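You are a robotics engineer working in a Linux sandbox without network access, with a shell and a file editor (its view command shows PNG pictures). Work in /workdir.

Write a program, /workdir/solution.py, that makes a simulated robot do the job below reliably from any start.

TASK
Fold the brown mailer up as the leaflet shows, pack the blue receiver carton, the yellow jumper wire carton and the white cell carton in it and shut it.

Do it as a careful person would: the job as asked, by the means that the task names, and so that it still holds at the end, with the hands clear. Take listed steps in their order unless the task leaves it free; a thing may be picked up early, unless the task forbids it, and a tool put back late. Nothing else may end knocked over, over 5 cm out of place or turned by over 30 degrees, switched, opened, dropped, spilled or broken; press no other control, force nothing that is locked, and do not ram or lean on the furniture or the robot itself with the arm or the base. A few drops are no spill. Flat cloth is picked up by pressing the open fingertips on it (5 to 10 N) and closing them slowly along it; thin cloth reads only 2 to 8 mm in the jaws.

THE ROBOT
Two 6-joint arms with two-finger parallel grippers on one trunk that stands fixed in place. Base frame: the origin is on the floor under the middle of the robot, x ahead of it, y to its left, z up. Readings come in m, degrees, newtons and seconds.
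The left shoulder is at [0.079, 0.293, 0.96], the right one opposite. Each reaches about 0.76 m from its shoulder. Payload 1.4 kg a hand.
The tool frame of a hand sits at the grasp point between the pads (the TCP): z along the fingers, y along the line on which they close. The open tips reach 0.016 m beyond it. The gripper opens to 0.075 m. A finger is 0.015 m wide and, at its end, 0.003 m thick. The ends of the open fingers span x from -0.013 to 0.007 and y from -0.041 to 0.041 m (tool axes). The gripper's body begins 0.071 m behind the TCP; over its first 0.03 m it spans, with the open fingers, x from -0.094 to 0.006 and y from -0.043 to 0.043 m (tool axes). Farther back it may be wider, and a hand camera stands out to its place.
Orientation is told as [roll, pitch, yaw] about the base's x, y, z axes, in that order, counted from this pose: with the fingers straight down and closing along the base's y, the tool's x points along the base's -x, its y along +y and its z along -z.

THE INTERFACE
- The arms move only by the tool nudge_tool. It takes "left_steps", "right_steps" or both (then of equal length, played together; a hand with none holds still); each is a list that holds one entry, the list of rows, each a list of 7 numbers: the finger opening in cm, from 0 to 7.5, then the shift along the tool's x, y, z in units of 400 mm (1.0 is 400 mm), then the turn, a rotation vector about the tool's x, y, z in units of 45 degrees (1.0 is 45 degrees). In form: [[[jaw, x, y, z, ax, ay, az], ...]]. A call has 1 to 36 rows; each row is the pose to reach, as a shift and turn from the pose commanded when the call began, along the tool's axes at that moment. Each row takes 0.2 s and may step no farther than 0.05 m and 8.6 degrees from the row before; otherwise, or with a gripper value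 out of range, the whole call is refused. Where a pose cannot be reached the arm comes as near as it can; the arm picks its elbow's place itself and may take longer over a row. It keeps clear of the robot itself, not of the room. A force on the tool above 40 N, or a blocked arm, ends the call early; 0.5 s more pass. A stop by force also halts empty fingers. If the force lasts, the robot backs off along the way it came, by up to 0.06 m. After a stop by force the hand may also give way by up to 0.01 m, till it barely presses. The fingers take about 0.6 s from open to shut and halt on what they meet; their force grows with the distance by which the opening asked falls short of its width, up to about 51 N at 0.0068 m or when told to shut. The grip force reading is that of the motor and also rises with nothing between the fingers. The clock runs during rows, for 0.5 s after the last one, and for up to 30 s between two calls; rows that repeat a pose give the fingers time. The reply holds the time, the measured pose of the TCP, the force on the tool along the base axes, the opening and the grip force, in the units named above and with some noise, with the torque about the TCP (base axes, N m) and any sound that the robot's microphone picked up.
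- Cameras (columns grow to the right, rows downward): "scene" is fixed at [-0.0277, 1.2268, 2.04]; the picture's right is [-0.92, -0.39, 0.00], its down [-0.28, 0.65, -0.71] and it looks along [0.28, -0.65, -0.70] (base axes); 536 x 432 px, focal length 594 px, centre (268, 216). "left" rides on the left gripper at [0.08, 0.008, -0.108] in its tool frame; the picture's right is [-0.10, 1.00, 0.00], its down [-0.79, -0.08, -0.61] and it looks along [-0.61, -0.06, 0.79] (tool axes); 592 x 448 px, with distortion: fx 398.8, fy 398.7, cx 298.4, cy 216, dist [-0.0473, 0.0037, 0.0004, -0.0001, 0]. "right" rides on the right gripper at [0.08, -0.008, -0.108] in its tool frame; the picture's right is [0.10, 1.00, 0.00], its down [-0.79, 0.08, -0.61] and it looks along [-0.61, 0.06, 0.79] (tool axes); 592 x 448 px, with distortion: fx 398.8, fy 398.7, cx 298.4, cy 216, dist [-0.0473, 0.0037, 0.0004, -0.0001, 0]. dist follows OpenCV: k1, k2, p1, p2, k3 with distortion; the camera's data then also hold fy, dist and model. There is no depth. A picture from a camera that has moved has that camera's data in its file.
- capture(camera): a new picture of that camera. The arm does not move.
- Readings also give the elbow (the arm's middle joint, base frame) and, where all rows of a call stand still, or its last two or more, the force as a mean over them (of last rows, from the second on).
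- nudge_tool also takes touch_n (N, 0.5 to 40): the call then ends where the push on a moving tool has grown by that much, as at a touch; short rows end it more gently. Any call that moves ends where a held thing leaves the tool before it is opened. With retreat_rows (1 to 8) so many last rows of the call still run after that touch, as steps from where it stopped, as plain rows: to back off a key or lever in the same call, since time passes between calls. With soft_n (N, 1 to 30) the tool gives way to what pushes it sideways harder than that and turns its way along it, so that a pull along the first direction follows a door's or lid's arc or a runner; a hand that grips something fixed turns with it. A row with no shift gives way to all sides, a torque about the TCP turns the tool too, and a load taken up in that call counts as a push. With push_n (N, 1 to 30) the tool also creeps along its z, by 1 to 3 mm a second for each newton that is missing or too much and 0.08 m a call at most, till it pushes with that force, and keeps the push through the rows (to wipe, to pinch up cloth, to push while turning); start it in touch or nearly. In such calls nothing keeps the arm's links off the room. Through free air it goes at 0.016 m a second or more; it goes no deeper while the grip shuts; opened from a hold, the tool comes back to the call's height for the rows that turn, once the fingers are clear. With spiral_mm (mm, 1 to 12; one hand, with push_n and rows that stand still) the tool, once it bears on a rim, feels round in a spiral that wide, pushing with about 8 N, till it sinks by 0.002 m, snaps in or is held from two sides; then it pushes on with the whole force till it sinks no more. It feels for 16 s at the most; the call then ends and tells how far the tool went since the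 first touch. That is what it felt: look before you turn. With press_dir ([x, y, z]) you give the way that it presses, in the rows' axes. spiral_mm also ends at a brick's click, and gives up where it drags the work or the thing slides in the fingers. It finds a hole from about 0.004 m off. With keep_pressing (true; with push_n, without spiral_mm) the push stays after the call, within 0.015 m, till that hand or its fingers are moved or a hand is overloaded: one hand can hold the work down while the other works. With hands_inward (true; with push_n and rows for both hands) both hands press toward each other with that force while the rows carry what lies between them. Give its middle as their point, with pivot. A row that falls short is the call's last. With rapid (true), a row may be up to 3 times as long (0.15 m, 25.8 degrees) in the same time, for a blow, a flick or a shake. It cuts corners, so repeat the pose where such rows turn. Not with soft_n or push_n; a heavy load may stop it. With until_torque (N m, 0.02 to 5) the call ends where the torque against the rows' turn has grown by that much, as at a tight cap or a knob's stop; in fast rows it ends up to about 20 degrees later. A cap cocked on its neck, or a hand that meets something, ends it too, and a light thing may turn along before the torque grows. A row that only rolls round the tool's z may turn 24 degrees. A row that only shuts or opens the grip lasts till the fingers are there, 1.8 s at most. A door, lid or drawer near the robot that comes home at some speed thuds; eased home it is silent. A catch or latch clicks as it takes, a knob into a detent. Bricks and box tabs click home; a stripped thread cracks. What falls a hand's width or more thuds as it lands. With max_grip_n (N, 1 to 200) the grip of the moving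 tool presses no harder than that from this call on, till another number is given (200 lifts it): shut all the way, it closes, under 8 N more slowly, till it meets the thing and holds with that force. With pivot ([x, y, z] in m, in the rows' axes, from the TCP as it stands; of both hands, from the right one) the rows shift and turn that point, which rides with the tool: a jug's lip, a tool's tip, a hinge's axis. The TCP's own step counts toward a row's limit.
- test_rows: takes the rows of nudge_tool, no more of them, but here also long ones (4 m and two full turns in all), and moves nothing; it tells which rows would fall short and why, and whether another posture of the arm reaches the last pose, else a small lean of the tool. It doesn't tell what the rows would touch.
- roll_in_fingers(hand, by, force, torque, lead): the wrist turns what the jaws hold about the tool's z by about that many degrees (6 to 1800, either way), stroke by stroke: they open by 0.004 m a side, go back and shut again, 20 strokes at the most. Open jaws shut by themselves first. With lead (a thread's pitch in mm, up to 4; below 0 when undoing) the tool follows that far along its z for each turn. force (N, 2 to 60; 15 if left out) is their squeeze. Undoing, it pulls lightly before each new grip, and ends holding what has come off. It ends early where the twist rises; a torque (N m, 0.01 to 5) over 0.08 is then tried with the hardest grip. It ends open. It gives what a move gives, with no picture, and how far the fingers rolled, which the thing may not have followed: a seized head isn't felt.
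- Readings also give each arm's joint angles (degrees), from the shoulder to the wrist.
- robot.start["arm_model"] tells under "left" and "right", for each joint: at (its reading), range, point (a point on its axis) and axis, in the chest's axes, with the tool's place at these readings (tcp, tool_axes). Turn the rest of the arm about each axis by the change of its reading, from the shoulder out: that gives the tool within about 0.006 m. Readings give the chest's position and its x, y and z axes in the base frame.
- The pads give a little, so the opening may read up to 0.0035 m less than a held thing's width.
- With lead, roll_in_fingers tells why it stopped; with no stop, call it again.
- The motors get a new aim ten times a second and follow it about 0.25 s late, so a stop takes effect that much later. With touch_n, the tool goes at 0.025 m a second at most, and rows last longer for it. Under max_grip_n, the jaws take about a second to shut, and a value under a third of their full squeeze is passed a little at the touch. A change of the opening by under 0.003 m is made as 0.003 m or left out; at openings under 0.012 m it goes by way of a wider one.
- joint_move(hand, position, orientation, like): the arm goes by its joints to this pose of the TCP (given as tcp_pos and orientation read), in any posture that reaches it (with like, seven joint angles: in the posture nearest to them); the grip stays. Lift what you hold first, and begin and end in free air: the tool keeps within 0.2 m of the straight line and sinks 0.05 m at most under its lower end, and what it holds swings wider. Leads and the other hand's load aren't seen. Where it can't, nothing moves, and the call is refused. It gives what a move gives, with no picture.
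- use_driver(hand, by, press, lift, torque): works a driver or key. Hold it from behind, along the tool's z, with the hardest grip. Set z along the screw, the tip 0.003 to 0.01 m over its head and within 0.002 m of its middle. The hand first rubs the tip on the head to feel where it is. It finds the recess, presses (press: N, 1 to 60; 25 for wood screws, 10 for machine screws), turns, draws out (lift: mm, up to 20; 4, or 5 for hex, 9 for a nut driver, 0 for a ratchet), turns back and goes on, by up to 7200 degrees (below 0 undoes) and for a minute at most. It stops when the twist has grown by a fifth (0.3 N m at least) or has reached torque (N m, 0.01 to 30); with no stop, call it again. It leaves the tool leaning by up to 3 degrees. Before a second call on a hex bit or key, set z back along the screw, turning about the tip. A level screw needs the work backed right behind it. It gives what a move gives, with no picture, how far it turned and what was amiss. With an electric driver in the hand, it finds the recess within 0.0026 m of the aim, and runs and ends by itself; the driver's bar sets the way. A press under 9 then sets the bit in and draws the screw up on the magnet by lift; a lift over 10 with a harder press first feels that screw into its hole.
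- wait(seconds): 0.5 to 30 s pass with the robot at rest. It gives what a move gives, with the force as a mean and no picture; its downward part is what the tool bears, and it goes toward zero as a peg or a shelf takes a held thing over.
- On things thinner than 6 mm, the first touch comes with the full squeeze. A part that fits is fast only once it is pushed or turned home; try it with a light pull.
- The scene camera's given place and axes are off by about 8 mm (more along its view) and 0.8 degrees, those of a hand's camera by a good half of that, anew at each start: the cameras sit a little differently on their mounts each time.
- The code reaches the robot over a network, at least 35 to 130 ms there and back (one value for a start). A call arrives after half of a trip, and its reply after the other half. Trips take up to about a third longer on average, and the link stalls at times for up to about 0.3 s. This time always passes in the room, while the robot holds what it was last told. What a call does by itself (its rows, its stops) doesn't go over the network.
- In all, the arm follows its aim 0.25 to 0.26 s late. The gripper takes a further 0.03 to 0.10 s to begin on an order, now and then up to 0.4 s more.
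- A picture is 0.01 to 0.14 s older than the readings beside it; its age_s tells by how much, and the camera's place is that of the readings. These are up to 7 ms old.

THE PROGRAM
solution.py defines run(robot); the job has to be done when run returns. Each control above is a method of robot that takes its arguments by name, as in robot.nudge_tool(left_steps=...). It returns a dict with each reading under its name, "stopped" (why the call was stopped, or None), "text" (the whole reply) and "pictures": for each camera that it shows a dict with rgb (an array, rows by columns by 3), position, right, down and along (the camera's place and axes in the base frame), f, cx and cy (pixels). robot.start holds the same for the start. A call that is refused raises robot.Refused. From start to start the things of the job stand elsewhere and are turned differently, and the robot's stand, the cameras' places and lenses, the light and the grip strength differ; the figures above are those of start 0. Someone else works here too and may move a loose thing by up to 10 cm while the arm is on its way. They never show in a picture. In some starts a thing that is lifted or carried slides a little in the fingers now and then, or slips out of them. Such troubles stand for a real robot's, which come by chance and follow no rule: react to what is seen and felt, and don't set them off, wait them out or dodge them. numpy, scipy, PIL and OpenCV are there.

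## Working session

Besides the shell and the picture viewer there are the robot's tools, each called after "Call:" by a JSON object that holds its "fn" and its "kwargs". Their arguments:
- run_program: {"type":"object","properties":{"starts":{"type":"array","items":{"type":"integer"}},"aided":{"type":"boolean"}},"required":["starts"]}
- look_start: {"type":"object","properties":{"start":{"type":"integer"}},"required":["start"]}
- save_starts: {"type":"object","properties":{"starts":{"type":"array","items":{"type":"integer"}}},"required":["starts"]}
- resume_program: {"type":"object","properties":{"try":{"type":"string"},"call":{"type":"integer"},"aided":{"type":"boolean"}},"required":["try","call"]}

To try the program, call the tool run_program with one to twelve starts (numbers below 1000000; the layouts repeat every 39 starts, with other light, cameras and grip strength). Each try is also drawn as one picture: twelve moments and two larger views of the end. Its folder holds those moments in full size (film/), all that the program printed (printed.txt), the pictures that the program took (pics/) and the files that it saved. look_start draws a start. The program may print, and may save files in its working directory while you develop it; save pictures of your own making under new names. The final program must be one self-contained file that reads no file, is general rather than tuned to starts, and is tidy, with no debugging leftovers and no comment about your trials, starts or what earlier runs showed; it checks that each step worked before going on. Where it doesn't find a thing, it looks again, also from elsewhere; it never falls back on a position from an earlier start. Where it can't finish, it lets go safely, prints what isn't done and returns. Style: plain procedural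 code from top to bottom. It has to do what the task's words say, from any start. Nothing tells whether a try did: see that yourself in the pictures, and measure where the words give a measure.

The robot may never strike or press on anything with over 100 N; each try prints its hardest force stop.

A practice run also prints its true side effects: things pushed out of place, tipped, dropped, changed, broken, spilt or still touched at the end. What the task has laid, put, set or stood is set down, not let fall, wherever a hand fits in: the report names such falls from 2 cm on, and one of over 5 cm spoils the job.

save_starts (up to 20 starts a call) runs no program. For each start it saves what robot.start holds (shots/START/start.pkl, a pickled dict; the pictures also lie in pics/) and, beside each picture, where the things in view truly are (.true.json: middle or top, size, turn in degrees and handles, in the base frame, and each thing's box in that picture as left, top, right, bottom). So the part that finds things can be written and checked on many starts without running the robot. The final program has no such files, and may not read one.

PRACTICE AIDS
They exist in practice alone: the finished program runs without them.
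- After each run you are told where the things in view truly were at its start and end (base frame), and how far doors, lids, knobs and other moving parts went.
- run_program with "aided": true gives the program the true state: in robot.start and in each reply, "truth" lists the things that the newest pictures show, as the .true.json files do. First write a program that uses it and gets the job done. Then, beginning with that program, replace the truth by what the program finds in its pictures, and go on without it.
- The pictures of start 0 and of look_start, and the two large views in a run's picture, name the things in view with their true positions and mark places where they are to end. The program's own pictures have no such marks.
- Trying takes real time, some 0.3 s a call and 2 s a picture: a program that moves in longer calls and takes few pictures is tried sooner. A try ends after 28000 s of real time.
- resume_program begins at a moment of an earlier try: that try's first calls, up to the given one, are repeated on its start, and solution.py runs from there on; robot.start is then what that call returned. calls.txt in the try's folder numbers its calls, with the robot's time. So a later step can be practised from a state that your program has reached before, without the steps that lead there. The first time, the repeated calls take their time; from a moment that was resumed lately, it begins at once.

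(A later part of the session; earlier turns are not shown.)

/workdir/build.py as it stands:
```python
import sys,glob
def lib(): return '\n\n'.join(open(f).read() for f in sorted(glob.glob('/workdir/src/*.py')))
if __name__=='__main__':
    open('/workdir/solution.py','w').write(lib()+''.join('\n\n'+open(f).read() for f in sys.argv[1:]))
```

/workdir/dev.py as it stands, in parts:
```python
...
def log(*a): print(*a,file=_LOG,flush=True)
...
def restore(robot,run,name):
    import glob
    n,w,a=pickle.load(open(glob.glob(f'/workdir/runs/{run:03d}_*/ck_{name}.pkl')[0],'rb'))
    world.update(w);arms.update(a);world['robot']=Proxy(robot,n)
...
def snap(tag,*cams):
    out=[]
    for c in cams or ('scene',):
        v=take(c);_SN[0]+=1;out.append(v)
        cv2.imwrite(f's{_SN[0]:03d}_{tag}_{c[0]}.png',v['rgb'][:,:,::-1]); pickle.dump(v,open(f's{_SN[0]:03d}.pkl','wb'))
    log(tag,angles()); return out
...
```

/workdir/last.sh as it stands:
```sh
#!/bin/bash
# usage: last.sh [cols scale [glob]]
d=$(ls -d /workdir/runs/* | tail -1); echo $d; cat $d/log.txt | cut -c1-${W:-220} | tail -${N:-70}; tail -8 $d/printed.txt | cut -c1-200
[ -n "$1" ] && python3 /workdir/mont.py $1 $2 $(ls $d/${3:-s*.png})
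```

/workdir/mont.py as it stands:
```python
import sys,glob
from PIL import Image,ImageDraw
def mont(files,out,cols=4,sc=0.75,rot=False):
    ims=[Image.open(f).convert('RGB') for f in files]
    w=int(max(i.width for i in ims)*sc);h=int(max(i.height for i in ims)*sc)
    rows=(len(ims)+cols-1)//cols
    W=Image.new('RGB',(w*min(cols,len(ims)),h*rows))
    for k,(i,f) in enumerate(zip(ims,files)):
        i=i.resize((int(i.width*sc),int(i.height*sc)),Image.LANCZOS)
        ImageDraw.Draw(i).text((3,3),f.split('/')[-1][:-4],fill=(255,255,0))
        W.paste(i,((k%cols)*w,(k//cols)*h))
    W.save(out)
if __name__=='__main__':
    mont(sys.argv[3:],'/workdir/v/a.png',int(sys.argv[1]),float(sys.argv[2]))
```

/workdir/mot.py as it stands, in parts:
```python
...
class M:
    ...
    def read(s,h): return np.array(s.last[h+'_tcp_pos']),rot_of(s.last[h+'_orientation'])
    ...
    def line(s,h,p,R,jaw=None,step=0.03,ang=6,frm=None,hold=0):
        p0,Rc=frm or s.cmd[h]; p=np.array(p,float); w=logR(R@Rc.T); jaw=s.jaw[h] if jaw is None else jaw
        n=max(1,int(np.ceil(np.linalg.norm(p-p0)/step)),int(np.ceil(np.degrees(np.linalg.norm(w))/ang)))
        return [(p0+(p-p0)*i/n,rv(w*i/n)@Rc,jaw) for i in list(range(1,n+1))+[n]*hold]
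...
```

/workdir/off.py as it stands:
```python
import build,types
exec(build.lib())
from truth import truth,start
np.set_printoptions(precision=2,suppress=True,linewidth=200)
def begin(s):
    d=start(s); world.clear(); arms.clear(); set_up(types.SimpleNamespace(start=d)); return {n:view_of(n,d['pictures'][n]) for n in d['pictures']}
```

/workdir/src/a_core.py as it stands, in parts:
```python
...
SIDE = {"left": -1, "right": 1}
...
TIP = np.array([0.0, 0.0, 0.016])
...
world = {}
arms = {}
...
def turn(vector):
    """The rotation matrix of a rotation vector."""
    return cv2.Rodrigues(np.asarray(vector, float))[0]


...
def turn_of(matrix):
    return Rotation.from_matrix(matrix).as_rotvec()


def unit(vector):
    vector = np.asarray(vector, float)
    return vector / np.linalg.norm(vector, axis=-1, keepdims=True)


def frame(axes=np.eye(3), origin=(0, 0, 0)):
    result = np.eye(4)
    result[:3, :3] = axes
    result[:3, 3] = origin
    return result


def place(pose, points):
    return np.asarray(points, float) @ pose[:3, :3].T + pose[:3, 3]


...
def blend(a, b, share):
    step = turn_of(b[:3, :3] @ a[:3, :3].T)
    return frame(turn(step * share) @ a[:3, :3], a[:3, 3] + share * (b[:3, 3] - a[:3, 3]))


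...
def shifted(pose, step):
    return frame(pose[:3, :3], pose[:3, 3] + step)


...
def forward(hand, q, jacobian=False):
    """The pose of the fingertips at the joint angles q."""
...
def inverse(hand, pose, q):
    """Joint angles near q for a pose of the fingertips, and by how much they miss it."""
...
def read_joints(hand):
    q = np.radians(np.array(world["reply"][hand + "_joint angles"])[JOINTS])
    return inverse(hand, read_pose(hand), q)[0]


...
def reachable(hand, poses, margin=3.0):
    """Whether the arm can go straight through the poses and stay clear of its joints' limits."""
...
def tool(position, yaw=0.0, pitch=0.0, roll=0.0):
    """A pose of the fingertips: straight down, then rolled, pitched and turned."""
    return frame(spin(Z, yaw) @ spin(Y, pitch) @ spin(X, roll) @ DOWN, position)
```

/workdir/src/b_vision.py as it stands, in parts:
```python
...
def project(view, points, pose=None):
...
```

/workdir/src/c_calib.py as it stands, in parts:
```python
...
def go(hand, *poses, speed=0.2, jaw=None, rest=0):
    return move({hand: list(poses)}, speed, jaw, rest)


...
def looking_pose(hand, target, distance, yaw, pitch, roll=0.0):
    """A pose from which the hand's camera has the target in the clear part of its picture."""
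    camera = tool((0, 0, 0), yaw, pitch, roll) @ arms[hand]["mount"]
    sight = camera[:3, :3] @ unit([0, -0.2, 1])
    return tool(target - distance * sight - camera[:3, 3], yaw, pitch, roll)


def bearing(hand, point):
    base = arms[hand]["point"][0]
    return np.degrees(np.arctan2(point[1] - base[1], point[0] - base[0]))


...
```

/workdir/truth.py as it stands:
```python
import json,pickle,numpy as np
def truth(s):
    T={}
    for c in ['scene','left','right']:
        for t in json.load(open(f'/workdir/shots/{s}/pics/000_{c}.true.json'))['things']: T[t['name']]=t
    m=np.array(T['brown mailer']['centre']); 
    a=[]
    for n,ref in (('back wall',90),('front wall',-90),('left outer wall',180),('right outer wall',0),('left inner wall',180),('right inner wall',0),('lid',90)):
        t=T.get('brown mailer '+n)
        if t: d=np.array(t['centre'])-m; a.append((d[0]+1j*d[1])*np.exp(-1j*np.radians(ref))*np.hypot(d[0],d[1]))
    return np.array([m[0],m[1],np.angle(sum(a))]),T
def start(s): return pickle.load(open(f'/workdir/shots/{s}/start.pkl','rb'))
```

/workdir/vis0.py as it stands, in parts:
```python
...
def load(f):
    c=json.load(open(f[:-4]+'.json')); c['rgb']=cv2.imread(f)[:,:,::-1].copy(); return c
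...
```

Call:
{"fn": "resume_program", "kwargs": {"try": "007_start2", "call": 28}}

```text
start 2: the program ran to its end; ended at 77 s after 17 calls; force stops 0; side effects: none; picture: runs/016_start2/film.png
truly, at the start (base frame, m): brown mailer middle [0.432, 0.118, 0.741], turned -93.0 degrees; blue receiver carton middle [0.301, -0.089, 0.748], turned 82.0 degrees; brown mailer inside top [0.436, 0.118, 0.743], turned -93.0 degrees; yellow jumper wire carton middle [0.376, -0.183, 0.748], turned 23.0 degrees; white cell carton middle [0.542, -0.108, 0.749], turned 130.0 degrees; brown mailer front wall middle [0.347, 0.122, 0.741], turned to 0.0 degrees (shut 90.0, open 0.0); brown mailer right inner wall middle [0.423, -0.073, 0.741], turned to 0.0 degrees (shut 90.0, open 0.0); brown mailer left front ear middle [0.354, 0.233, 0.741], turned to -0.0 degrees (shut 90.0, open 0.0); brown mailer right front ear middle [0.343, 0.011, 0.741], turned to -0.0 degrees (shut 90.0, open 0.0); brown mailer right wall top middle [0.424, -0.039, 0.741], turned to 0.0 degrees (shut 90.0, open 0.0); brown mailer left outer wall middle [0.438, 0.24, 0.741], turned to -0.0 degrees (shut 90.0, open 0.0); brown mailer right outer wall middle [0.426, -0.004, 0.741], turned to -0.0 degrees (shut 90.0, open 0.0); brown mailer left wall top middle [0.44, 0.275, 0.741], turned to 0.0 degrees (shut 90.0, open 0.0); brown mailer back wall middle [0.518, 0.114, 0.741], turned to -0.0 degrees (shut 90.0, open 0.0); brown mailer left inner wall middle [0.442, 0.309, 0.741], turned to 0.0 degrees (shut 90.0, open 0.0); brown mailer right back ear middle [0.511, 0.003, 0.741], turned to 0.0 degrees (shut 90.0, open 0.0)
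truly, at the end (base frame, m): brown mailer middle [0.432, 0.118, 0.741], turned -93.0 degrees; blue receiver carton middle [0.298, -0.08, 0.748], turned 88.0 degrees; brown mailer inside top [0.436, 0.118, 0.743], turned -93.0 degrees; yellow jumper wire carton middle [0.376, -0.183, 0.748], turned 23.0 degrees; white cell carton middle [0.542, -0.108, 0.749], turned 130.0 degrees; brown mailer right back ear middle [0.511, 0.003, 0.741], turned to 0.0 degrees (shut 90.0, open 0.0); brown mailer right wall top middle [0.424, -0.039, 0.741], turned to 0.0 degrees (shut 90.0, open 0.0); brown mailer right outer wall middle [0.426, -0.004, 0.741], turned to -0.0 degrees (shut 90.0, open 0.0); brown mailer right inner wall middle [0.423, -0.073, 0.741], turned to 0.0 degrees (shut 90.0, open 0.0); brown mailer right lid wing middle [0.596, 0.007, 0.741], turned to 0.0 degrees (shut 90.0, open 0.0); brown mailer back wall middle [0.518, 0.114, 0.741], turned to -0.0 degrees (shut 90.0, open 0.0); brown mailer right front ear middle [0.343, 0.011, 0.741], turned to -0.0 degrees (shut 90.0, open 0.0); brown mailer lid middle [0.601, 0.109, 0.741], turned to -0.0 degrees (shut 90.0, open 0.0); brown mailer front wall middle [0.347, 0.122, 0.741], turned to 0.0 degrees (shut 90.0, open 0.0); brown mailer tuck flap middle [0.682, 0.105, 0.741], turned to -0.0 degrees (shut 90.0, open 0.0); brown mailer left back ear middle [0.522, 0.225, 0.741], turned to 0.0 degrees (shut 90.0, open 0.0)
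truly, parts that move: brown mailer front wall turns from 90 (shut) to 0 (open) degrees: 0 at the start, 0 to 0 on the way, 0 at the end; brown mailer right inner wall turns from 90 (shut) to 0 (open) degrees: 0 at the start, 0 to 0 on the way, 0 at the end; brown mailer left front ear turns from 90 (shut) to 0 (open) degrees: -0 at the start, -0 to -0 on the way, -0 at the end; brown mailer right front ear turns from 90 (shut) to 0 (open) degrees: -0 at the start, -0 to -0 on the way, -0 at the end; brown mailer right wall top turns from 90 (shut) to 0 (open) degrees: 0 at the start, 0 to 0 on the way, 0 at the end; brown mailer left outer wall turns from 90 (shut) to 0 (open) degrees: -0 at the start, -0 to -0 on the way, -0 at the end; brown mailer right outer wall turns from 90 (shut) to 0 (open) degrees: -0 at the start, -0 to -0 on the way, -0 at the end; brown mailer left wall top turns from 90 (shut) to 0 (open) degrees: 0 at the start, 0 to 0 on the way, 0 at the end
```

```bash
cd /workdir; ./last.sh 4 0.6; cat > gview.py <<'E'
from off import *
import pickle
n,w,a=pickle.load(open('runs/007_start2/ck_cal.pkl','rb')); arms.update(a)
out=[]
for i,ax in ((0,0),(6,0),(3,1),(4,1)):
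    v=pickle.load(open(f'runs/016_start2/g{i}.pkl','rb')); P=forward('right',v['other'])
    s=0.0004; us=np.arange(-0.12,0.11,s) if ax==0 else np.arange(-0.08,0.08,s); zs=np.arange(-0.17,0.012,s)
    U,Zz=np.meshgrid(us,zs); pts=np.stack([U,0*U,Zz],-1) if ax==0 else np.stack([0.75*Zz.clip(-0.09,0),U,Zz],-1)
    px=project(v,place(P,pts)).astype(np.float32)
    im=cv2.remap(v['rgb'],px[...,0],px[...,1],cv2.INTER_CUBIC); im=(255*(im/255.)**0.55).astype(np.uint8)[:,:,::-1].copy()
    for u in np.arange(-0.14,0.13,0.02):
        c=int((u-us[0])/s); cv2.line(im,(c,0),(c,len(zs)),(0,160,255),1) if 0<=c<len(us) else 0; cv2.putText(im,'%d'%round(u*1000),(c+1,12),0,0.35,(0,0,255))
    for z in np.arange(-0.34,0.02,0.02):
        r=int((z-zs[0])/s); cv2.line(im,(0,r),(len(us),r),(0,160,255),1); cv2.putText(im,'%d'%round(z*1000),(1,r-2),0,0.35,(0,0,255))
    out.append(im); print(place(np.linalg.inv(P),v['pose'][:3,3]))
cv2.imwrite('v/b.png',np.vstack([np.hstack([out[0],out[2]]),np.hstack([out[1],out[3]])]))
E
python3 gview.py
```

```text
/workdir/runs/016_start2
[[-0.8517  0.342   0.3971  0.3186]
 [ 0.31    0.9397 -0.1445  0.0319]
 [-0.4226  0.     -0.9063  0.9671]
 [ 0.      0.      0.      1.    ]] True
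g0 
g1 
g2 
g3 
g4 
g5 
g6 
s 
[ 0.16  0.17 -0.19]
[-0.25 -0.17 -0.19]
[-0.16  0.23 -0.18]
[-0.16  0.23 -0.18]
```

View /workdir/v/b.png

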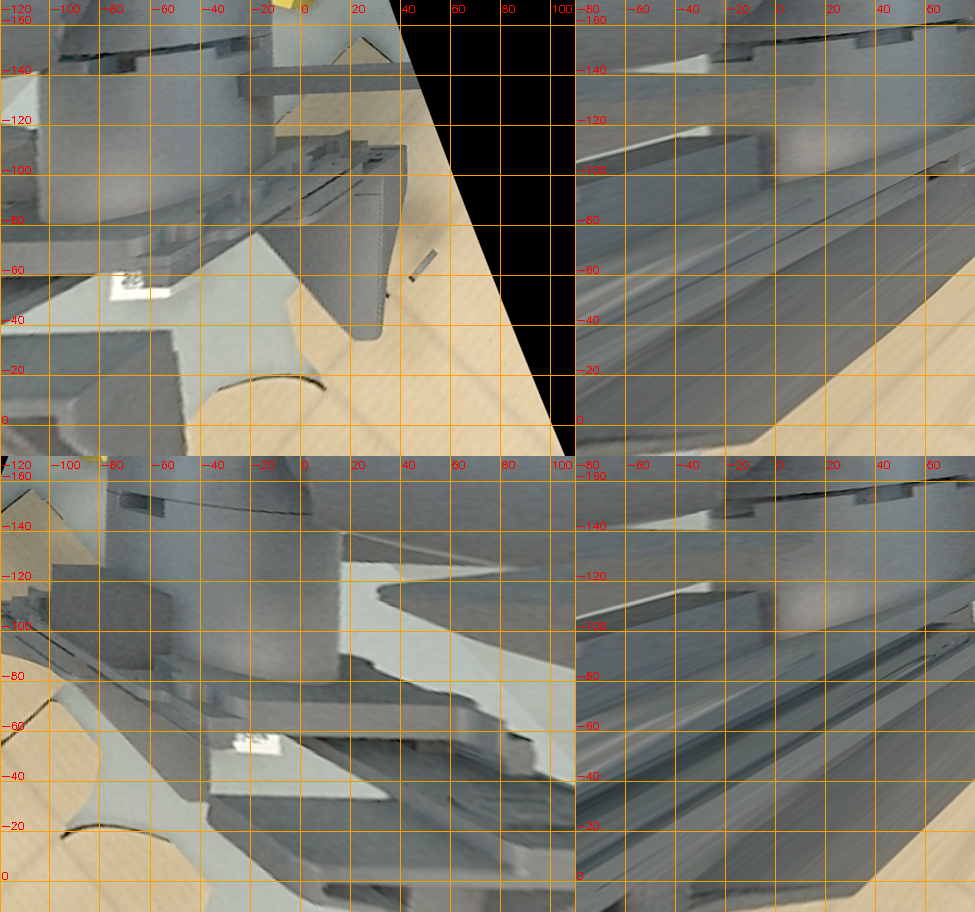

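```bash
cd /workdir; cat > e.py <<'E'
def run(robot):
    restore(robot,7,'cal')
    T=np.array([0.36,-0.17,0.86])
    for pitch,yaw in ((-64,-80),(-60,-70),(-56,-70)):
        lp=looking_pose('left',T+[0,0,0.05],0.30,yaw,pitch)
        if reachable('left',[lp]): break
    log(lp,pitch,yaw)
    go('left',lp,jaw=0.075,rest=3)
    for i,(y,jaw) in enumerate(((90,0.075),(90,0.0),(0,0.0),(0,0.075),(-50,0.075))):
        p=tool(T,yaw+90+y); p=shifted(p,p[:3,0]*0.044)
        go('right',p,jaw=jaw,rest=4)
        v=snap(f'g{i}','left')[0]; v['other']=read_joints('right')+arms['right']['offset']; v['ojaw']=jaw
        pickle.dump(v,open(f'g{i}.pkl','wb'))
E
python3 build.py dev.py e.py; sed -i 's/016_start2/017_start2/; s/((0,0),(6,0),(3,1),(4,1))/((2,0),(3,0),(0,1),(1,1))/' gview.py
```

```text
(no output)
```

Call:
{"fn": "resume_program", "kwargs": {"try": "007_start2", "call": 28}}

```text
start 2: the program ran to its end; ended at 69 s after 11 calls; force stops 0; side effects: none; picture: runs/017_start2/film.png
truly, at the start (base frame, m): brown mailer middle [0.432, 0.118, 0.741], turned -93.0 degrees; blue receiver carton middle [0.301, -0.089, 0.748], turned 82.0 degrees; brown mailer inside top [0.436, 0.118, 0.743], turned -93.0 degrees; yellow jumper wire carton middle [0.376, -0.183, 0.748], turned 23.0 degrees; white cell carton middle [0.542, -0.108, 0.749], turned 130.0 degrees; brown mailer front wall middle [0.347, 0.122, 0.741], turned to 0.0 degrees (shut 90.0, open 0.0); brown mailer right inner wall middle [0.423, -0.073, 0.741], turned to 0.0 degrees (shut 90.0, open 0.0); brown mailer left front ear middle [0.354, 0.233, 0.741], turned to -0.0 degrees (shut 90.0, open 0.0); brown mailer right front ear middle [0.343, 0.011, 0.741], turned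 to -0.0 degrees (shut 90.0, open 0.0); brown mailer right wall top middle [0.424, -0.039, 0.741], turned to 0.0 degrees (shut 90.0, open 0.0); brown mailer left outer wall middle [0.438, 0.24, 0.741], turned to -0.0 degrees (shut 90.0, open 0.0); brown mailer right outer wall middle [0.426, -0.004, 0.741], turned to -0.0 degrees (shut 90.0, open 0.0); brown mailer left wall top middle [0.44, 0.275, 0.741], turned to 0.0 degrees (shut 90.0, open 0.0); brown mailer back wall middle [0.518, 0.114, 0.741], turned to -0.0 degrees (shut 90.0, open 0.0); brown mailer left inner wall middle [0.442, 0.309, 0.741], turned to 0.0 degrees (shut 90.0, open 0.0); brown mailer right back ear middle [0.511, 0.003, 0.741], turned to 0.0 degrees (shut 90.0, open 0.0)
truly, at the end (base frame, m): brown mailer middle [0.432, 0.118, 0.741], turned -93.0 degrees; blue receiver carton middle [0.301, -0.089, 0.748], turned 82.0 degrees; brown mailer inside top [0.436, 0.118, 0.743], turned -93.0 degrees; yellow jumper wire carton middle [0.376, -0.183, 0.748], turned 23.0 degrees; white cell carton middle [0.542, -0.108, 0.749], turned 130.0 degrees; brown mailer right inner wall middle [0.423, -0.073, 0.741], turned to 0.0 degrees (shut 90.0, open 0.0); brown mailer right front ear middle [0.343, 0.011, 0.741], turned to -0.0 degrees (shut 90.0, open 0.0); brown mailer right wall top middle [0.424, -0.039, 0.741], turned to 0.0 degrees (shut 90.0, open 0.0); brown mailer right outer wall middle [0.426, -0.004, 0.741], turned to -0.0 degrees (shut 90.0, open 0.0); brown mailer front wall middle [0.347, 0.122, 0.741], turned to 0.0 degrees (shut 90.0, open 0.0); brown mailer right back ear middle [0.511, 0.003, 0.741], turned to 0.0 degrees (shut 90.0, open 0.0); brown mailer back wall middle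 [0.518, 0.114, 0.741], turned to -0.0 degrees (shut 90.0, open 0.0); brown mailer left front ear middle [0.354, 0.233, 0.741], turned to -0.0 degrees (shut 90.0, open 0.0); brown mailer right lid wing middle [0.596, 0.007, 0.741], turned to 0.0 degrees (shut 90.0, open 0.0); brown mailer left outer wall middle [0.438, 0.24, 0.741], turned to -0.0 degrees (shut 90.0, open 0.0); brown mailer lid middle [0.601, 0.109, 0.741], turned to -0.0 degrees (shut 90.0, open 0.0)
truly, parts that move: brown mailer front wall turns from 90 (shut) to 0 (open) degrees: 0 at the start, 0 to 0 on the way, 0 at the end; brown mailer right inner wall turns from 90 (shut) to 0 (open) degrees: 0 at the start, 0 to 0 on the way, 0 at the end; brown mailer left front ear turns from 90 (shut) to 0 (open) degrees: -0 at the start, -0 to -0 on the way, -0 at the end; brown mailer right front ear turns from 90 (shut) to 0 (open) degrees: -0 at the start, -0 to -0 on the way, -0 at the end; brown mailer right wall top turns from 90 (shut) to 0 (open) degrees: 0 at the start, 0 to 0 on the way, 0 at the end; brown mailer left outer wall turns from 90 (shut) to 0 (open) degrees: -0 at the start, -0 to -0 on the way, -0 at the end; brown mailer right outer wall turns from 90 (shut) to 0 (open) degrees: -0 at the start, -0 to -0 on the way, -0 at the end; brown mailer left wall top turns from 90 (shut) to 0 (open) degrees: 0 at the start, 0 to 0 on the way, 0 at the end
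```

```bash
cd /workdir; ./last.sh 4 0.6; python3 gview.py
```

```text
/workdir/runs/017_start2
[[-0.0761  0.9848  0.1561  0.3385]
 [ 0.4317  0.1736 -0.8851 -0.0181]
 [-0.8988  0.     -0.4384  0.9237]
 [ 0.      0.      0.      1.    ]] -64 -80
g0 
g1 
g2 
g3 
g4 
[-0.05  0.3  -0.04]
[-0.05  0.3  -0.04]
[-0.35 -0.01 -0.05]
[-0.35 -0.01 -0.05]
```

View /workdir/v/b.png

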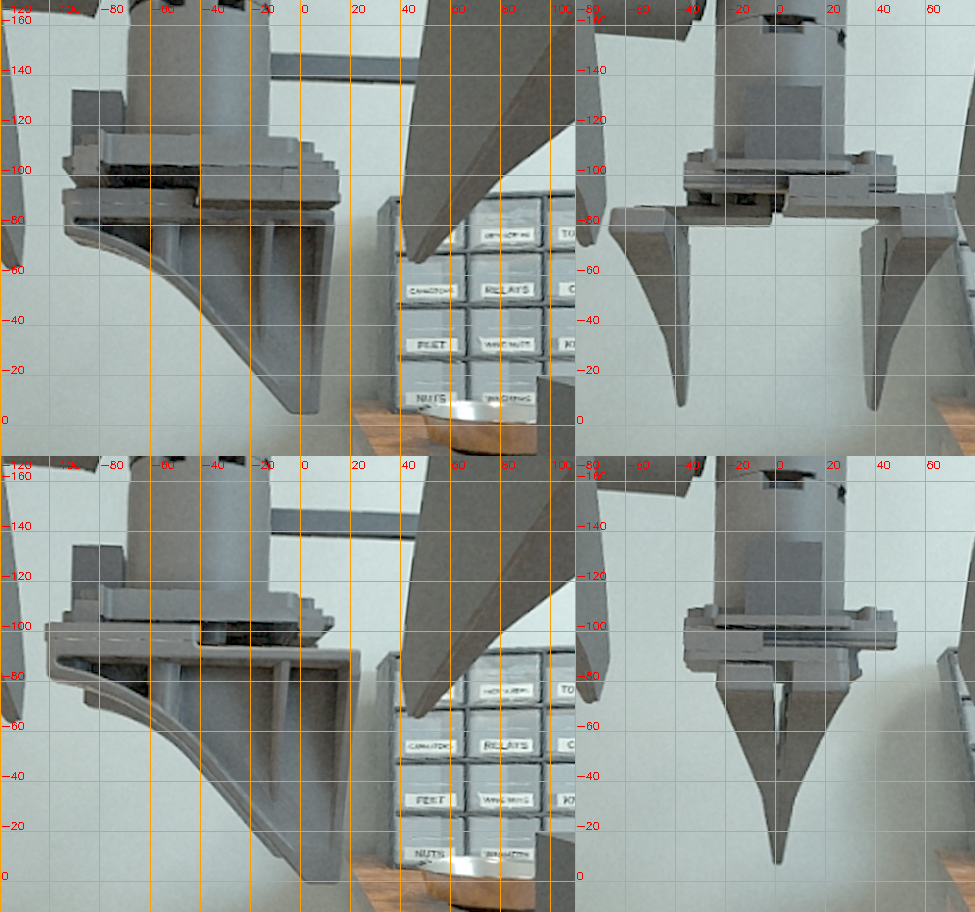

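```bash
cd /workdir
cat > shape.py <<'E'
# offline shape model of the arms (needs the library's names)
from scipy.spatial import cKDTree
PROF=np.array([(0,-5,2),(13,-16,4),(25,-27,6),(35,-36,9.5),(50,-50,16),(60,-63,21),(66,-78,24),(71,-94,26),(88,-94,26)])/1000
def boxpts(lo,hi,s=0.008):
    g=[np.linspace(a,b,max(2,int(np.ceil((b-a)/s))+1)) for a,b in zip(lo,hi)]
    P=np.stack(np.meshgrid(*g,indexing='ij'),-1).reshape(-1,3)
    return P[((P==lo)|(P==hi)).any(1)]
def cylpts(c,axis,r,a,b,s=0.01):
    axis=unit(axis);u=unit(np.cross(axis,X if abs(axis[0])<0.9 else Y));v=np.cross(axis,u);out=[]
    for t in np.linspace(a,b,max(2,int(abs(b-a)/s)+1)):
        for rr in ([r] if a<t<b else np.linspace(r,0.003,3)):
            w=np.linspace(0,2*np.pi,max(4,int(2*np.pi*rr/s)),endpoint=False); out.append(c+t*axis+rr*(np.outer(np.cos(w),u)+np.outer(np.sin(w),v)))
    return np.vstack(out)
def fingerpts(s=0.004):
    out=[]
    for h in np.arange(0,0.0881,s):
        xb=np.interp(h,PROF[:,0],PROF[:,1]);t=np.interp(h,PROF[:,0],PROF[:,2])
        for x in np.linspace(xb,0.0065,int((0.0065-xb)/(s*1.5))+2):
            for y in (np.linspace(0,t,int(t/s)+2) if x in(xb,0.0065) else (0,t)): out.append((x,y,-h))
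    return np.array(out)
FP=fingerpts()
BODY=np.vstack([boxpts((-0.094,-0.043,-0.107),(0.008,0.043,-0.083)),cylpts(np.array([-0.044,0,0]),Z,0.029,-0.205,-0.107),boxpts((-0.092,-0.015,-0.13),(-0.072,0.015,-0.107))])
def campts(hand): 
    y=-0.008*SIDE[hand]; return np.vstack([boxpts((-0.016,y-0.004,-0.143),(0.08,y+0.004,-0.135)),boxpts((0.072,y-0.014,-0.152),(0.104,y+0.014,-0.12))])
def grippts(hand,jaw,parts=False):
    d={'f-':(FP+(0,jaw/2,0))*(1,-1,1),'f+':FP+(0,jaw/2,0),'body':BODY,'cam':campts(hand)}
    return d if parts else np.vstack(list(d.values()))
def chain(hand,q):
    arm=arms[hand];axes,origin=np.eye(3),np.zeros(3);P=[];L=[]
    for i in range(6):
        p,l=arm['point'][i],arm['axis'][i];P.append(axes@p+origin);L.append(axes@l)
        axes=axes@turn(l*(q[i]-arm['at'][i]));origin=P[-1]-axes@p
    return np.array(P),np.array(L),frame(axes,origin)@arm['home']
def armpts(hand,q,jaw):
    P,L,T=chain(hand,q); d={k:place(T,v) for k,v in grippts(hand,jaw,True).items()}
    w5=place(T,(-0.044,0,-0.185))
    d['m5']=cylpts(w5,-L[4],0.033,0.03,0.10); d['m4']=cylpts(P[3],L[3],0.032,-0.036,0.036)
    up=np.cross(L[2],unit(P[3]-P[2]))
    d['fore']=cylpts(P[3],P[2]-P[3],0.034,0.0,np.linalg.norm(P[3]-P[2]),0.015)
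    d['upper']=cylpts(P[1],P[2]-P[1],0.036,0.0,np.linalg.norm(P[2]-P[1])+0.03,0.02)
    return d
def clearance(ql,jl,qr,jr):
    A=armpts('left',ql,jl);Bq=armpts('right',qr,jr)
    la=np.concatenate([[k]*len(v) for k,v in A.items()]);lb=np.concatenate([[k]*len(v) for k,v in Bq.items()])
    d,i=cKDTree(np.vstack(list(Bq.values()))).query(np.vstack(list(A.values())),distance_upper_bound=0.12);k=d.argmin()
    return (d[k],la[k],lb[i[k]]) if d[k]<1 else (0.12,'','')
def ik(hand,pose):
    b=np.radians(bearing(hand,pose[:3,3])); best=None
    for q6 in (0,1.5,-1.5):
        q,m=inverse(hand,pose,np.array([b,0.6,1.6,0.9,1.57,q6]))
        if m<1e-4: return q
    return None
E
cat > e.py <<'E'
import re
def run(robot):
    restore(robot,7,'cal'); rng=np.random.default_rng(0); data=[]
    for k in range(14):
        while 1:
            pr=tool((0.38,-0.02,0.86),rng.uniform(-50,130),rng.uniform(-35,15),rng.uniform(-30,30)); qr=ik('right',pr)
            if qr is not None and reachable('right',[pr]): break
        jr=rng.choice([0,0.075]); go('right',tool((0.34,-0.1,0.88),40,-10),pr,jaw=jr,rest=2)
        qr=read_joints('right'); n=0
        while n<10:
            o=(rng.uniform(-130,50),rng.uniform(-35,15),rng.uniform(-30,30)); end=np.array([0.38,-0.02,0.86])+rng.uniform(-0.06,0.06,3); a=rng.uniform(0.6,2.5); u=np.array([np.cos(a),np.sin(a),0])
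            poses=[tool(end+u*d,*o) for d in np.linspace(0.26,0,34)]; qs=[ik('left',poses[0])]
            if qs[0] is None: continue
            ok=True
            for p in poses[1:]:
                q,m=inverse('left',p,qs[-1]); qs.append(q); ok&=m<1e-4
            if not ok: continue
            back=np.linalg.inv(arms['left']['sent']@frame(origin=-TIP)); rows=[]
            for p in poses:
                st=back@p@frame(origin=-TIP); rows.append(np.r_[7.5,st[:3,3]/0.4,turn_of(st[:3,:3])/np.radians(45)].tolist())
            t=world['robot'].test_rows(left_steps=[rows])['text']; n+=1
            data.append((qr,jr,qs,t))
    pickle.dump(data,open('probe.pkl','wb'))
    for d in data[:4]: log(d[3])
E
python3 build.py dev.py shape.py e.py
```

```text
(no output)
```

Call:
{"fn": "resume_program", "kwargs": {"try": "007_start2", "call": 28}}

```text
start 2: the program ran to its end; ended at 160 s after 154 calls; force stops 0; side effects: none; picture: runs/018_start2/film.png
truly, at the start (base frame, m): brown mailer middle [0.432, 0.118, 0.741], turned -93.0 degrees; blue receiver carton middle [0.301, -0.089, 0.748], turned 82.0 degrees; brown mailer inside top [0.436, 0.118, 0.743], turned -93.0 degrees; yellow jumper wire carton middle [0.376, -0.183, 0.748], turned 23.0 degrees; white cell carton middle [0.542, -0.108, 0.749], turned 130.0 degrees; brown mailer front wall middle [0.347, 0.122, 0.741], turned to 0.0 degrees (shut 90.0, open 0.0); brown mailer right inner wall middle [0.423, -0.073, 0.741], turned to 0.0 degrees (shut 90.0, open 0.0); brown mailer left front ear middle [0.354, 0.233, 0.741], turned to -0.0 degrees (shut 90.0, open 0.0); brown mailer right front ear middle [0.343, 0.011, 0.741], turned to -0.0 degrees (shut 90.0,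 open 0.0); brown mailer right wall top middle [0.424, -0.039, 0.741], turned to 0.0 degrees (shut 90.0, open 0.0); brown mailer left outer wall middle [0.438, 0.24, 0.741], turned to -0.0 degrees (shut 90.0, open 0.0); brown mailer right outer wall middle [0.426, -0.004, 0.741], turned to -0.0 degrees (shut 90.0, open 0.0); brown mailer left wall top middle [0.44, 0.275, 0.741], turned to 0.0 degrees (shut 90.0, open 0.0); brown mailer back wall middle [0.518, 0.114, 0.741], turned to -0.0 degrees (shut 90.0, open 0.0); brown mailer left inner wall middle [0.442, 0.309, 0.741], turned to 0.0 degrees (shut 90.0, open 0.0); brown mailer right back ear middle [0.511, 0.003, 0.741], turned to 0.0 degrees (shut 90.0, open 0.0)
truly, at the end (base frame, m): brown mailer middle [0.432, 0.118, 0.741], turned -93.0 degrees; blue receiver carton middle [0.301, -0.089, 0.748], turned 82.0 degrees; brown mailer inside top [0.436, 0.118, 0.743], turned -93.0 degrees; yellow jumper wire carton middle [0.376, -0.183, 0.748], turned 23.0 degrees; white cell carton middle [0.542, -0.108, 0.749], turned 130.0 degrees; brown mailer right wall top middle [0.424, -0.039, 0.741], turned to 0.0 degrees (shut 90.0, open 0.0); brown mailer right front ear middle [0.343, 0.011, 0.741], turned to -0.0 degrees (shut 90.0, open 0.0); brown mailer right outer wall middle [0.426, -0.004, 0.741], turned to -0.0 degrees (shut 90.0, open 0.0); brown mailer right inner wall middle [0.423, -0.073, 0.741], turned to 0.0 degrees (shut 90.0, open 0.0); brown mailer right back ear middle [0.511, 0.003, 0.741], turned to 0.0 degrees (shut 90.0, open 0.0); brown mailer front wall middle [0.347, 0.122, 0.741], turned to 0.0 degrees (shut 90.0, open 0.0); brown mailer back wall middle [0.518, 0.114, 0.741],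 turned to -0.0 degrees (shut 90.0, open 0.0); brown mailer right lid wing middle [0.596, 0.007, 0.741], turned to 0.0 degrees (shut 90.0, open 0.0); brown mailer left front ear middle [0.354, 0.233, 0.741], turned to -0.0 degrees (shut 90.0, open 0.0); brown mailer left inner wall middle [0.442, 0.309, 0.741], turned to 0.0 degrees (shut 90.0, open 0.0); brown mailer lid middle [0.601, 0.109, 0.741], turned to -0.0 degrees (shut 90.0, open 0.0)
truly, parts that move: brown mailer front wall turns from 90 (shut) to 0 (open) degrees: 0 at the start, 0 to 0 on the way, 0 at the end; brown mailer right inner wall turns from 90 (shut) to 0 (open) degrees: 0 at the start, 0 to 0 on the way, 0 at the end; brown mailer left front ear turns from 90 (shut) to 0 (open) degrees: -0 at the start, -0 to -0 on the way, -0 at the end; brown mailer right front ear turns from 90 (shut) to 0 (open) degrees: -0 at the start, -0 to -0 on the way, -0 at the end; brown mailer right wall top turns from 90 (shut) to 0 (open) degrees: 0 at the start, 0 to 0 on the way, 0 at the end; brown mailer left outer wall turns from 90 (shut) to 0 (open) degrees: -0 at the start, -0 to -0 on the way, -0 at the end; brown mailer right outer wall turns from 90 (shut) to 0 (open) degrees: -0 at the start, -0 to -0 on the way, -0 at the end; brown mailer left wall top turns from 90 (shut) to 0 (open) degrees: 0 at the start, 0 to 0 on the way, 0 at the end
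```

```bash
cd /workdir; ./last.sh; cat >> off.py <<'E'
import pickle,re
exec(open('/workdir/shape.py').read())
def ck(run,name):
    import glob
    n,w,a=pickle.load(open(glob.glob(f'/workdir/runs/{run:03d}_*/ck_{name}.pkl')[0],'rb')); world.update(w); arms.update(a)
E
python3 - <<'E'
from off import *
ck(7,'cal'); out={}
for qr,jr,qs,t in pickle.load(open('runs/018_start2/probe.pkl','rb')):
    m=re.search(r'\(row (\d+): the arm would meet the other',t)
    if not m or int(m.group(1))<2: continue
    r=int(m.group(1))-1
    a=clearance(qs[r-1],0.075,qr,jr); b=clearance(qs[r],0.075,qr,jr)
    out.setdefault(tuple(sorted((a[1][:1] if a[1][:2] in('f-','f+') else a[1],a[2][:1] if a[2][:2] in('f-','f+') else a[2]))),[]).append(round((a[0]+b[0])*500))
for k,v in out.items(): print(k,sorted(v))
E
```

```text
/workdir/runs/018_start2
left hand would fall short: row 22, 23, 24, 25, 26, 27, 28, 29, 30, 31, 32, 33, 34 (row 22: the arm would meet the other arm; short by 0.006 m and 0.0 degrees; another posture of the arm reaches the last pose)
left hand would fall short: row 7, 8, 9, 10, 11, 12, 13, 14, 15, 16, 17, 18, 19, 20, 21, 22, 23, 24, 25, 26, 27, 28, 29, 30, 31, 32, 33, 34 (row 7: the arm would meet the other arm; short by 0.007 m and 0.0 degrees; no c
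left hand would fall short: row 1, 2, 3, 4, 5, 6, 7, 8, 9, 10, 11, 12, 13, 14, 15, 16, 17, 18, 19, 20, 21, 22, 23, 24, 25, 26, 27, 28, 29, 30, 31, 32, 33, 34 (row 1: the arm would meet the other arm; short by 0.007 m and
left hand would fall short: row 1, 2, 3, 4, 5, 6, 7, 8, 9, 10, 11, 12, 13, 14, 15, 16, 22, 23, 24, 25, 26, 27, 28, 29, 30, 31, 32, 33, 34 (row 1: the arm would meet the robot's body; short by 0.114 m and 37.0 degrees; no
(np.str_('body'), np.str_('body')) [1, 1, 2, 2, 40]
(np.str_('body'), 'f') [0, 0, 0, 0, 0, 0, 0, 1, 1, 1, 1, 1, 1, 1, 1, 1, 1, 1, 1, 1, 1, 1, 1, 1, 1, 1, 1, 1, 1, 2, 2, 2, 7, 8, 13, 19, 19, 20, 53, 54]
(np.str_('m4'), np.str_('m5')) [1, 3, 4, 4, 5, 6]
(np.str_('fore'), np.str_('m5')) [1]
('f', 'f') [0, 1, 1, 1, 1, 1, 1, 1, 1, 1, 1, 1, 1, 1, 1, 1, 1, 1, 1, 1, 1, 2, 2, 3, 6, 7, 10, 26, 35]
(np.str_('body'), np.str_('cam')) [1, 1, 2, 2, 2, 11, 26, 30]
('f', np.str_('m5')) [4, 4, 4]
(np.str_('m5'), np.str_('m5')) [2]
(np.str_('body'), np.str_('m5')) [1, 3, 6]
(np.str_('cam'), np.str_('m5')) [2, 4, 16, 27]
(np.str_('cam'), 'f') [1]
```

```bash
cd /workdir; python3 - <<'E'
from off import *
ck(7,'cal'); rows=[]
def seg(a,b,n=25): return np.linspace(a,b,n)
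def skel(hand,q):
    P,L,T=chain(hand,q); w5=place(T,(-0.044,0,-0.185))
    return {'ax':seg(place(T,(-0.044,0,-0.09)),w5),'m5':seg(w5,w5-L[4]*0.07),'fore':seg(P[3],P[2]),'w':seg(P[3],w5),'tip':seg(place(T,(0,0,-0.016)),place(T,(0,0,-0.08))),'cam':place(T,[(0.085,0,-0.135)])}
for qr,jr,qs,t in pickle.load(open('runs/018_start2/probe.pkl','rb')):
    m=re.search(r'\(row (\d+): the arm would meet the other arm; short by ([\d.]+)',t)
    if not m or int(m.group(1))<2: continue
    r=int(m.group(1))-1
    first=next((i for i in range(len(qs)) if clearance(qs[i],0.075,qr,jr)[0]<0.004),None)
    A=skel('left',qs[r-1]);Bq=skel('right',qr)
    d={(a,b):np.linalg.norm(A[a][:,None]-Bq[b][None],axis=2).min() for a in A for b in Bq}
    s=sorted(d,key=d.get)[:3]
    rows.append((r-first if first is not None else -99,float(m.group(2)),jr,[(''.join(k),round(d[k]*1000)) for k in s],round(d['ax','ax']*1000)))
for r in sorted(rows)[::2]: print(r)
E
```

```text
(-9, 0.007, np.float64(0.0), [('axax', 147), ('axm5', 147), ('axw', 147)], 147)
(-6, 0.004, np.float64(0.075), [('wm5', 127), ('forem5', 128), ('axm5', 140)], 153)
(-5, 0.01, np.float64(0.075), [('wm5', 130), ('axm5', 132), ('m5m5', 132)], 135)
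(-3, 0.004, np.float64(0.0), [('wcam', 72), ('axcam', 74), ('m5cam', 74)], 142)
(-3, 0.008, np.float64(0.075), [('axcam', 59), ('m5cam', 60), ('wcam', 62)], 135)
(-2, 0.005, np.float64(0.0), [('axm5', 129), ('m5m5', 129), ('wm5', 129)], 137)
(-2, 0.009, np.float64(0.075), [('wcam', 63), ('axcam', 64), ('m5cam', 64)], 155)
(-1, 0.003, np.float64(0.075), [('axax', 125), ('wm5', 136), ('forem5', 140)], 125)
(-1, 0.005, np.float64(0.075), [('axm5', 124), ('axax', 124), ('axw', 124)], 124)
(0, 0.004, np.float64(0.0), [('axax', 122), ('axm5', 122), ('axw', 125)], 122)
(0, 0.005, np.float64(0.0), [('forem5', 94), ('wm5', 94), ('axax', 109)], 109)
(0, 0.005, np.float64(0.075), [('camm5', 60), ('camax', 115), ('camw', 117)], 224)
(0, 0.006, np.float64(0.075), [('camcam', 84), ('m5cam', 88), ('axm5', 109)], 139)
(0, 0.008, np.float64(0.0), [('axax', 94), ('tipax', 96), ('axm5', 107)], 94)
(0, 0.011, np.float64(0.0), [('wm5', 85), ('forem5', 86), ('axax', 99)], 99)
(1, 0.004, np.float64(0.075), [('m5cam', 40), ('axcam', 41), ('wcam', 41)], 131)
(1, 0.005, np.float64(0.075), [('axcam', 44), ('m5cam', 44), ('wcam', 44)], 147)
(1, 0.008, np.float64(0.0), [('axtip', 84), ('axax', 86), ('m5ax', 90)], 86)
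(1, 0.009, np.float64(0.075), [('wm5', 71), ('axm5', 73), ('m5m5', 73)], 135)
(1, 0.011, np.float64(0.0), [('forem5', 76), ('wm5', 76), ('m5m5', 110)], 152)
(2, 0.004, np.float64(0.075), [('m5m5', 74), ('wm5', 81), ('forem5', 85)], 126)
(2, 0.005, np.float64(0.075), [('axcam', 44), ('m5cam', 50), ('wcam', 50)], 127)
(2, 0.009, np.float64(0.0), [('forem5', 63), ('tiptip', 68), ('m5ax', 85)], 103)
(3, 0.007, np.float64(0.0), [('axax', 89), ('tipax', 122), ('axm5', 124)], 89)
(3, 0.007, np.float64(0.0), [('axtip', 99), ('axax', 99), ('tiptip', 107)], 99)
(3, 0.008, np.float64(0.0), [('tiptip', 79), ('axax', 88), ('tipax', 103)], 88)
(3, 0.009, np.float64(0.0), [('axax', 119), ('wm5', 130), ('axm5', 131)], 119)
(3, 0.009, np.float64(0.075), [('axtip', 55), ('tiptip', 62), ('axax', 84)], 84)
(4, 0.005, np.float64(0.0), [('tipax', 71), ('axm5', 77), ('m5m5', 88)], 116)
(4, 0.008, np.float64(0.0), [('tiptip', 58), ('tipax', 88), ('axax', 89)], 89)
(4, 0.01, np.float64(0.075), [('forem5', 89), ('wm5', 89), ('axtip', 96)], 115)
(5, 0.004, np.float64(0.075), [('axtip', 58), ('tiptip', 59), ('m5cam', 77)], 94)
(5, 0.004, np.float64(0.075), [('tipax', 94), ('axax', 105), ('tiptip', 118)], 105)
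(5, 0.006, np.float64(0.0), [('axax', 76), ('m5m5', 91), ('axm5', 91)], 76)
(5, 0.007, np.float64(0.0), [('axm5', 70), ('m5m5', 78), ('wm5', 78)], 99)
(5, 0.008, np.float64(0.075), [('axcam', 49), ('forefore', 74), ('wfore', 74)], 97)
(6, 0.006, np.float64(0.0), [('axax', 98), ('tipax', 106), ('tiptip', 114)], 98)
(6, 0.01, np.float64(0.075), [('wm5', 80), ('axm5', 81), ('m5m5', 81)], 110)
(7, 0.003, np.float64(0.075), [('axax', 79), ('tiptip', 86), ('axtip', 99)], 79)
(7, 0.007, np.float64(0.075), [('axcam', 38), ('tipcam', 72), ('axtip', 98)], 128)
(7, 0.009, np.float64(0.075), [('axax', 89), ('tipax', 101), ('tiptip', 104)], 89)
(8, 0.003, np.float64(0.0), [('axcam', 22), ('tiptip', 37), ('m5cam', 63)], 107)
(8, 0.005, np.float64(0.0), [('tiptip', 56), ('axtip', 58), ('axcam', 62)], 96)
(9, 0.007, np.float64(0.075), [('axtip', 68), ('axax', 71), ('tiptip', 93)], 71)
(9, 0.01, np.float64(0.075), [('tipcam', 39), ('axcam', 50), ('camcam', 81)], 121)
(10, 0.004, np.float64(0.0), [('axtip', 33), ('tiptip', 35), ('wcam', 50)], 94)
(10, 0.006, np.float64(0.075), [('tipcam', 53), ('tiptip', 57), ('axtip', 58)], 88)
(10, 0.009, np.float64(0.0), [('camcam', 55), ('tiptip', 56), ('tipcam', 68)], 131)
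(11, 0.007, np.float64(0.0), [('axtip', 43), ('tiptip', 51), ('axcam', 56)], 99)
(12, 0.003, np.float64(0.0), [('tiptip', 32), ('camax', 42), ('tipax', 44)], 88)
(14, 0.012, np.float64(0.0), [('tiptip', 47), ('camcam', 69), ('tipcam', 74)], 112)
```

```bash
cd /workdir; python3 - <<'E'
from off import *
ck(7,'cal'); tab=[]
def parts(hand,q,j):
    d=armpts(hand,q,j); d['f']=np.vstack([d.pop('f-'),d.pop('f+')]); d.pop('upper'); return d
for qr,jr,qs,t in pickle.load(open('runs/018_start2/probe.pkl','rb')):
    m=re.search(r'\(row (\d+): the arm would meet the other arm; short by ([\d.]+)',t)
    if not m or int(m.group(1))<2: continue
    r=int(m.group(1))-1; s=float(m.group(2))
    q=qs[r]+(qs[r-1]-qs[r])*s/0.0079
    A=parts('left',q,0.075);Bq=parts('right',qr,jr); d={}
    for b in Bq:
        T=cKDTree(Bq[b])
        for a in A: d[a,b]=T.query(A[a])[0].min()
    k=sorted(d,key=d.get)[:4]
    tab.append((d[k[0]],r,[(a+'-'+b,round(d[a,b]*1000)) for a,b in k],t[t.find('('):][-60:]))
tab.sort(key=lambda x:-x[0])
for x in tab[:22]: print(x[1:])
print()
for x in tab[22::5]: print(x[1:3])
E
```

```text
(12, [('body-f', 59), ('f-f', 61), ('body-body', 74), ('f-body', 82)], '0 degrees; no clear posture reaches the last pose from here)')
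(6, [('f-body', 56), ('body-body', 64), ('f-m5', 74), ('body-m4', 75)], '0 degrees; no clear posture reaches the last pose from here)')
(4, [('body-body', 40), ('f-body', 41), ('f-f', 42), ('body-f', 47)], 'ol turned by [-27.0, 12.0, 2.0] degrees about the base axes)')
(7, [('f-f', 40), ('body-f', 41), ('body-body', 55), ('f-body', 56)], '0 degrees; no clear posture reaches the last pose from here)')
(21, [('body-cam', 35), ('f-body', 47), ('f-f', 51), ('f-cam', 51)], 'turned by [-24.0, -11.0, -13.0] degrees about the base axes)')
(4, [('f-f', 28), ('body-f', 35), ('body-body', 41), ('f-body', 42)], '0 degrees; no clear posture reaches the last pose from here)')
(20, [('body-cam', 27), ('m5-cam', 30), ('m4-cam', 42), ('cam-cam', 42)], 'l turned by [-28.0, -9.0, -7.0] degrees about the base axes)')
(17, [('m5-cam', 27), ('body-f', 28), ('body-cam', 30), ('f-f', 34)], '0 degrees; no clear posture reaches the last pose from here)')
(5, [('f-body', 24), ('f-m5', 39), ('body-body', 42), ('f-cam', 56)], 'ol turned by [-5.0, 13.0, -4.0] degrees about the base axes)')
(17, [('body-f', 21), ('body-body', 23), ('m4-m5', 40), ('f-f', 44)], 'l turned by [13.0, -26.0, -8.0] degrees about the base axes)')
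(13, [('f-body', 20), ('f-f', 37), ('body-body', 40), ('body-f', 57)], '0 degrees; no clear posture reaches the last pose from here)')
(16, [('m5-cam', 19), ('body-cam', 21), ('body-f', 26), ('body-body', 29)], '0 degrees; no clear posture reaches the last pose from here)')
(19, [('body-cam', 14), ('m4-cam', 26), ('m5-cam', 33), ('body-f', 40)], '0 degrees; no clear posture reaches the last pose from here)')
(17, [('body-f', 12), ('body-body', 20), ('f-f', 34), ('f-body', 51)], '0 degrees; no clear posture reaches the last pose from here)')
(11, [('f-f', 11), ('body-f', 12), ('body-body', 13), ('f-body', 26)], 'ool turned by [8.0, -29.0, 3.0] degrees about the base axes)')
(18, [('f-body', 8), ('f-m5', 18), ('body-body', 26), ('f-f', 33)], '0 degrees; no clear posture reaches the last pose from here)')
(23, [('f-f', 7), ('body-f', 21), ('f-body', 33), ('body-body', 36)], 'l turned by [-26.0, 7.0, -13.0] degrees about the base axes)')
(7, [('f-body', 7), ('f-m5', 21), ('body-body', 27), ('f-m4', 30)], '0 degrees; no clear posture reaches the last pose from here)')
(4, [('body-m5', 7), ('f-m5', 22), ('cam-m5', 32), ('cam-body', 33)], '0 degrees; no clear posture reaches the last pose from here)')
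(5, [('f-f', 6), ('body-body', 8), ('body-f', 10), ('f-body', 14)], '0 degrees; no clear posture reaches the last pose from here)')
(11, [('body-m5', 6), ('m4-m5', 7), ('fore-m5', 15), ('m5-m5', 16)], '0 degrees; no clear posture reaches the last pose from here)')
(16, [('f-m5', 6), ('f-body', 8), ('body-m5', 13), ('body-body', 16)], '0 degrees; no clear posture reaches the last pose from here)')

(11, [('m4-m5', 5), ('m5-m5', 11), ('fore-m5', 13), ('body-f', 13)])
(6, [('body-m5', 4), ('m4-m5', 5), ('m5-m5', 9), ('fore-m5', 19)])
(8, [('cam-m5', 3), ('cam-body', 49), ('m5-m5', 57), ('f-f', 71)])
(29, [('body-body', 2), ('f-f', 2), ('body-f', 3), ('f-body', 17)])
(19, [('body-cam', 2), ('m4-cam', 18), ('f-f', 19), ('body-f', 25)])
(31, [('f-body', 1), ('cam-cam', 4), ('body-body', 9), ('f-f', 11)])
(29, [('f-body', 1), ('cam-cam', 2), ('f-f', 6), ('body-cam', 20)])
(29, [('f-f', 1), ('body-f', 6), ('body-body', 15), ('f-body', 28)])
(26, [('body-body', 1), ('f-body', 1), ('body-f', 2), ('f-f', 6)])
(22, [('f-f', 1), ('body-f', 1), ('m4-m5', 2), ('body-m5', 5)])
(23, [('f-f', 1), ('body-f', 1), ('body-body', 12), ('cam-f', 21)])
(27, [('body-f', 1), ('f-f', 1), ('f-body', 1), ('body-body', 2)])
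(20, [('f-f', 1), ('f-body', 1), ('f-m5', 3), ('body-body', 3)])
(31, [('body-f', 1), ('f-f', 1), ('f-body', 2), ('body-body', 2)])
(31, [('f-body', 0), ('f-f', 1), ('body-cam', 2), ('f-cam', 2)])
(25, [('f-f', 0), ('body-f', 0), ('body-body', 4), ('m5-body', 13)])
```

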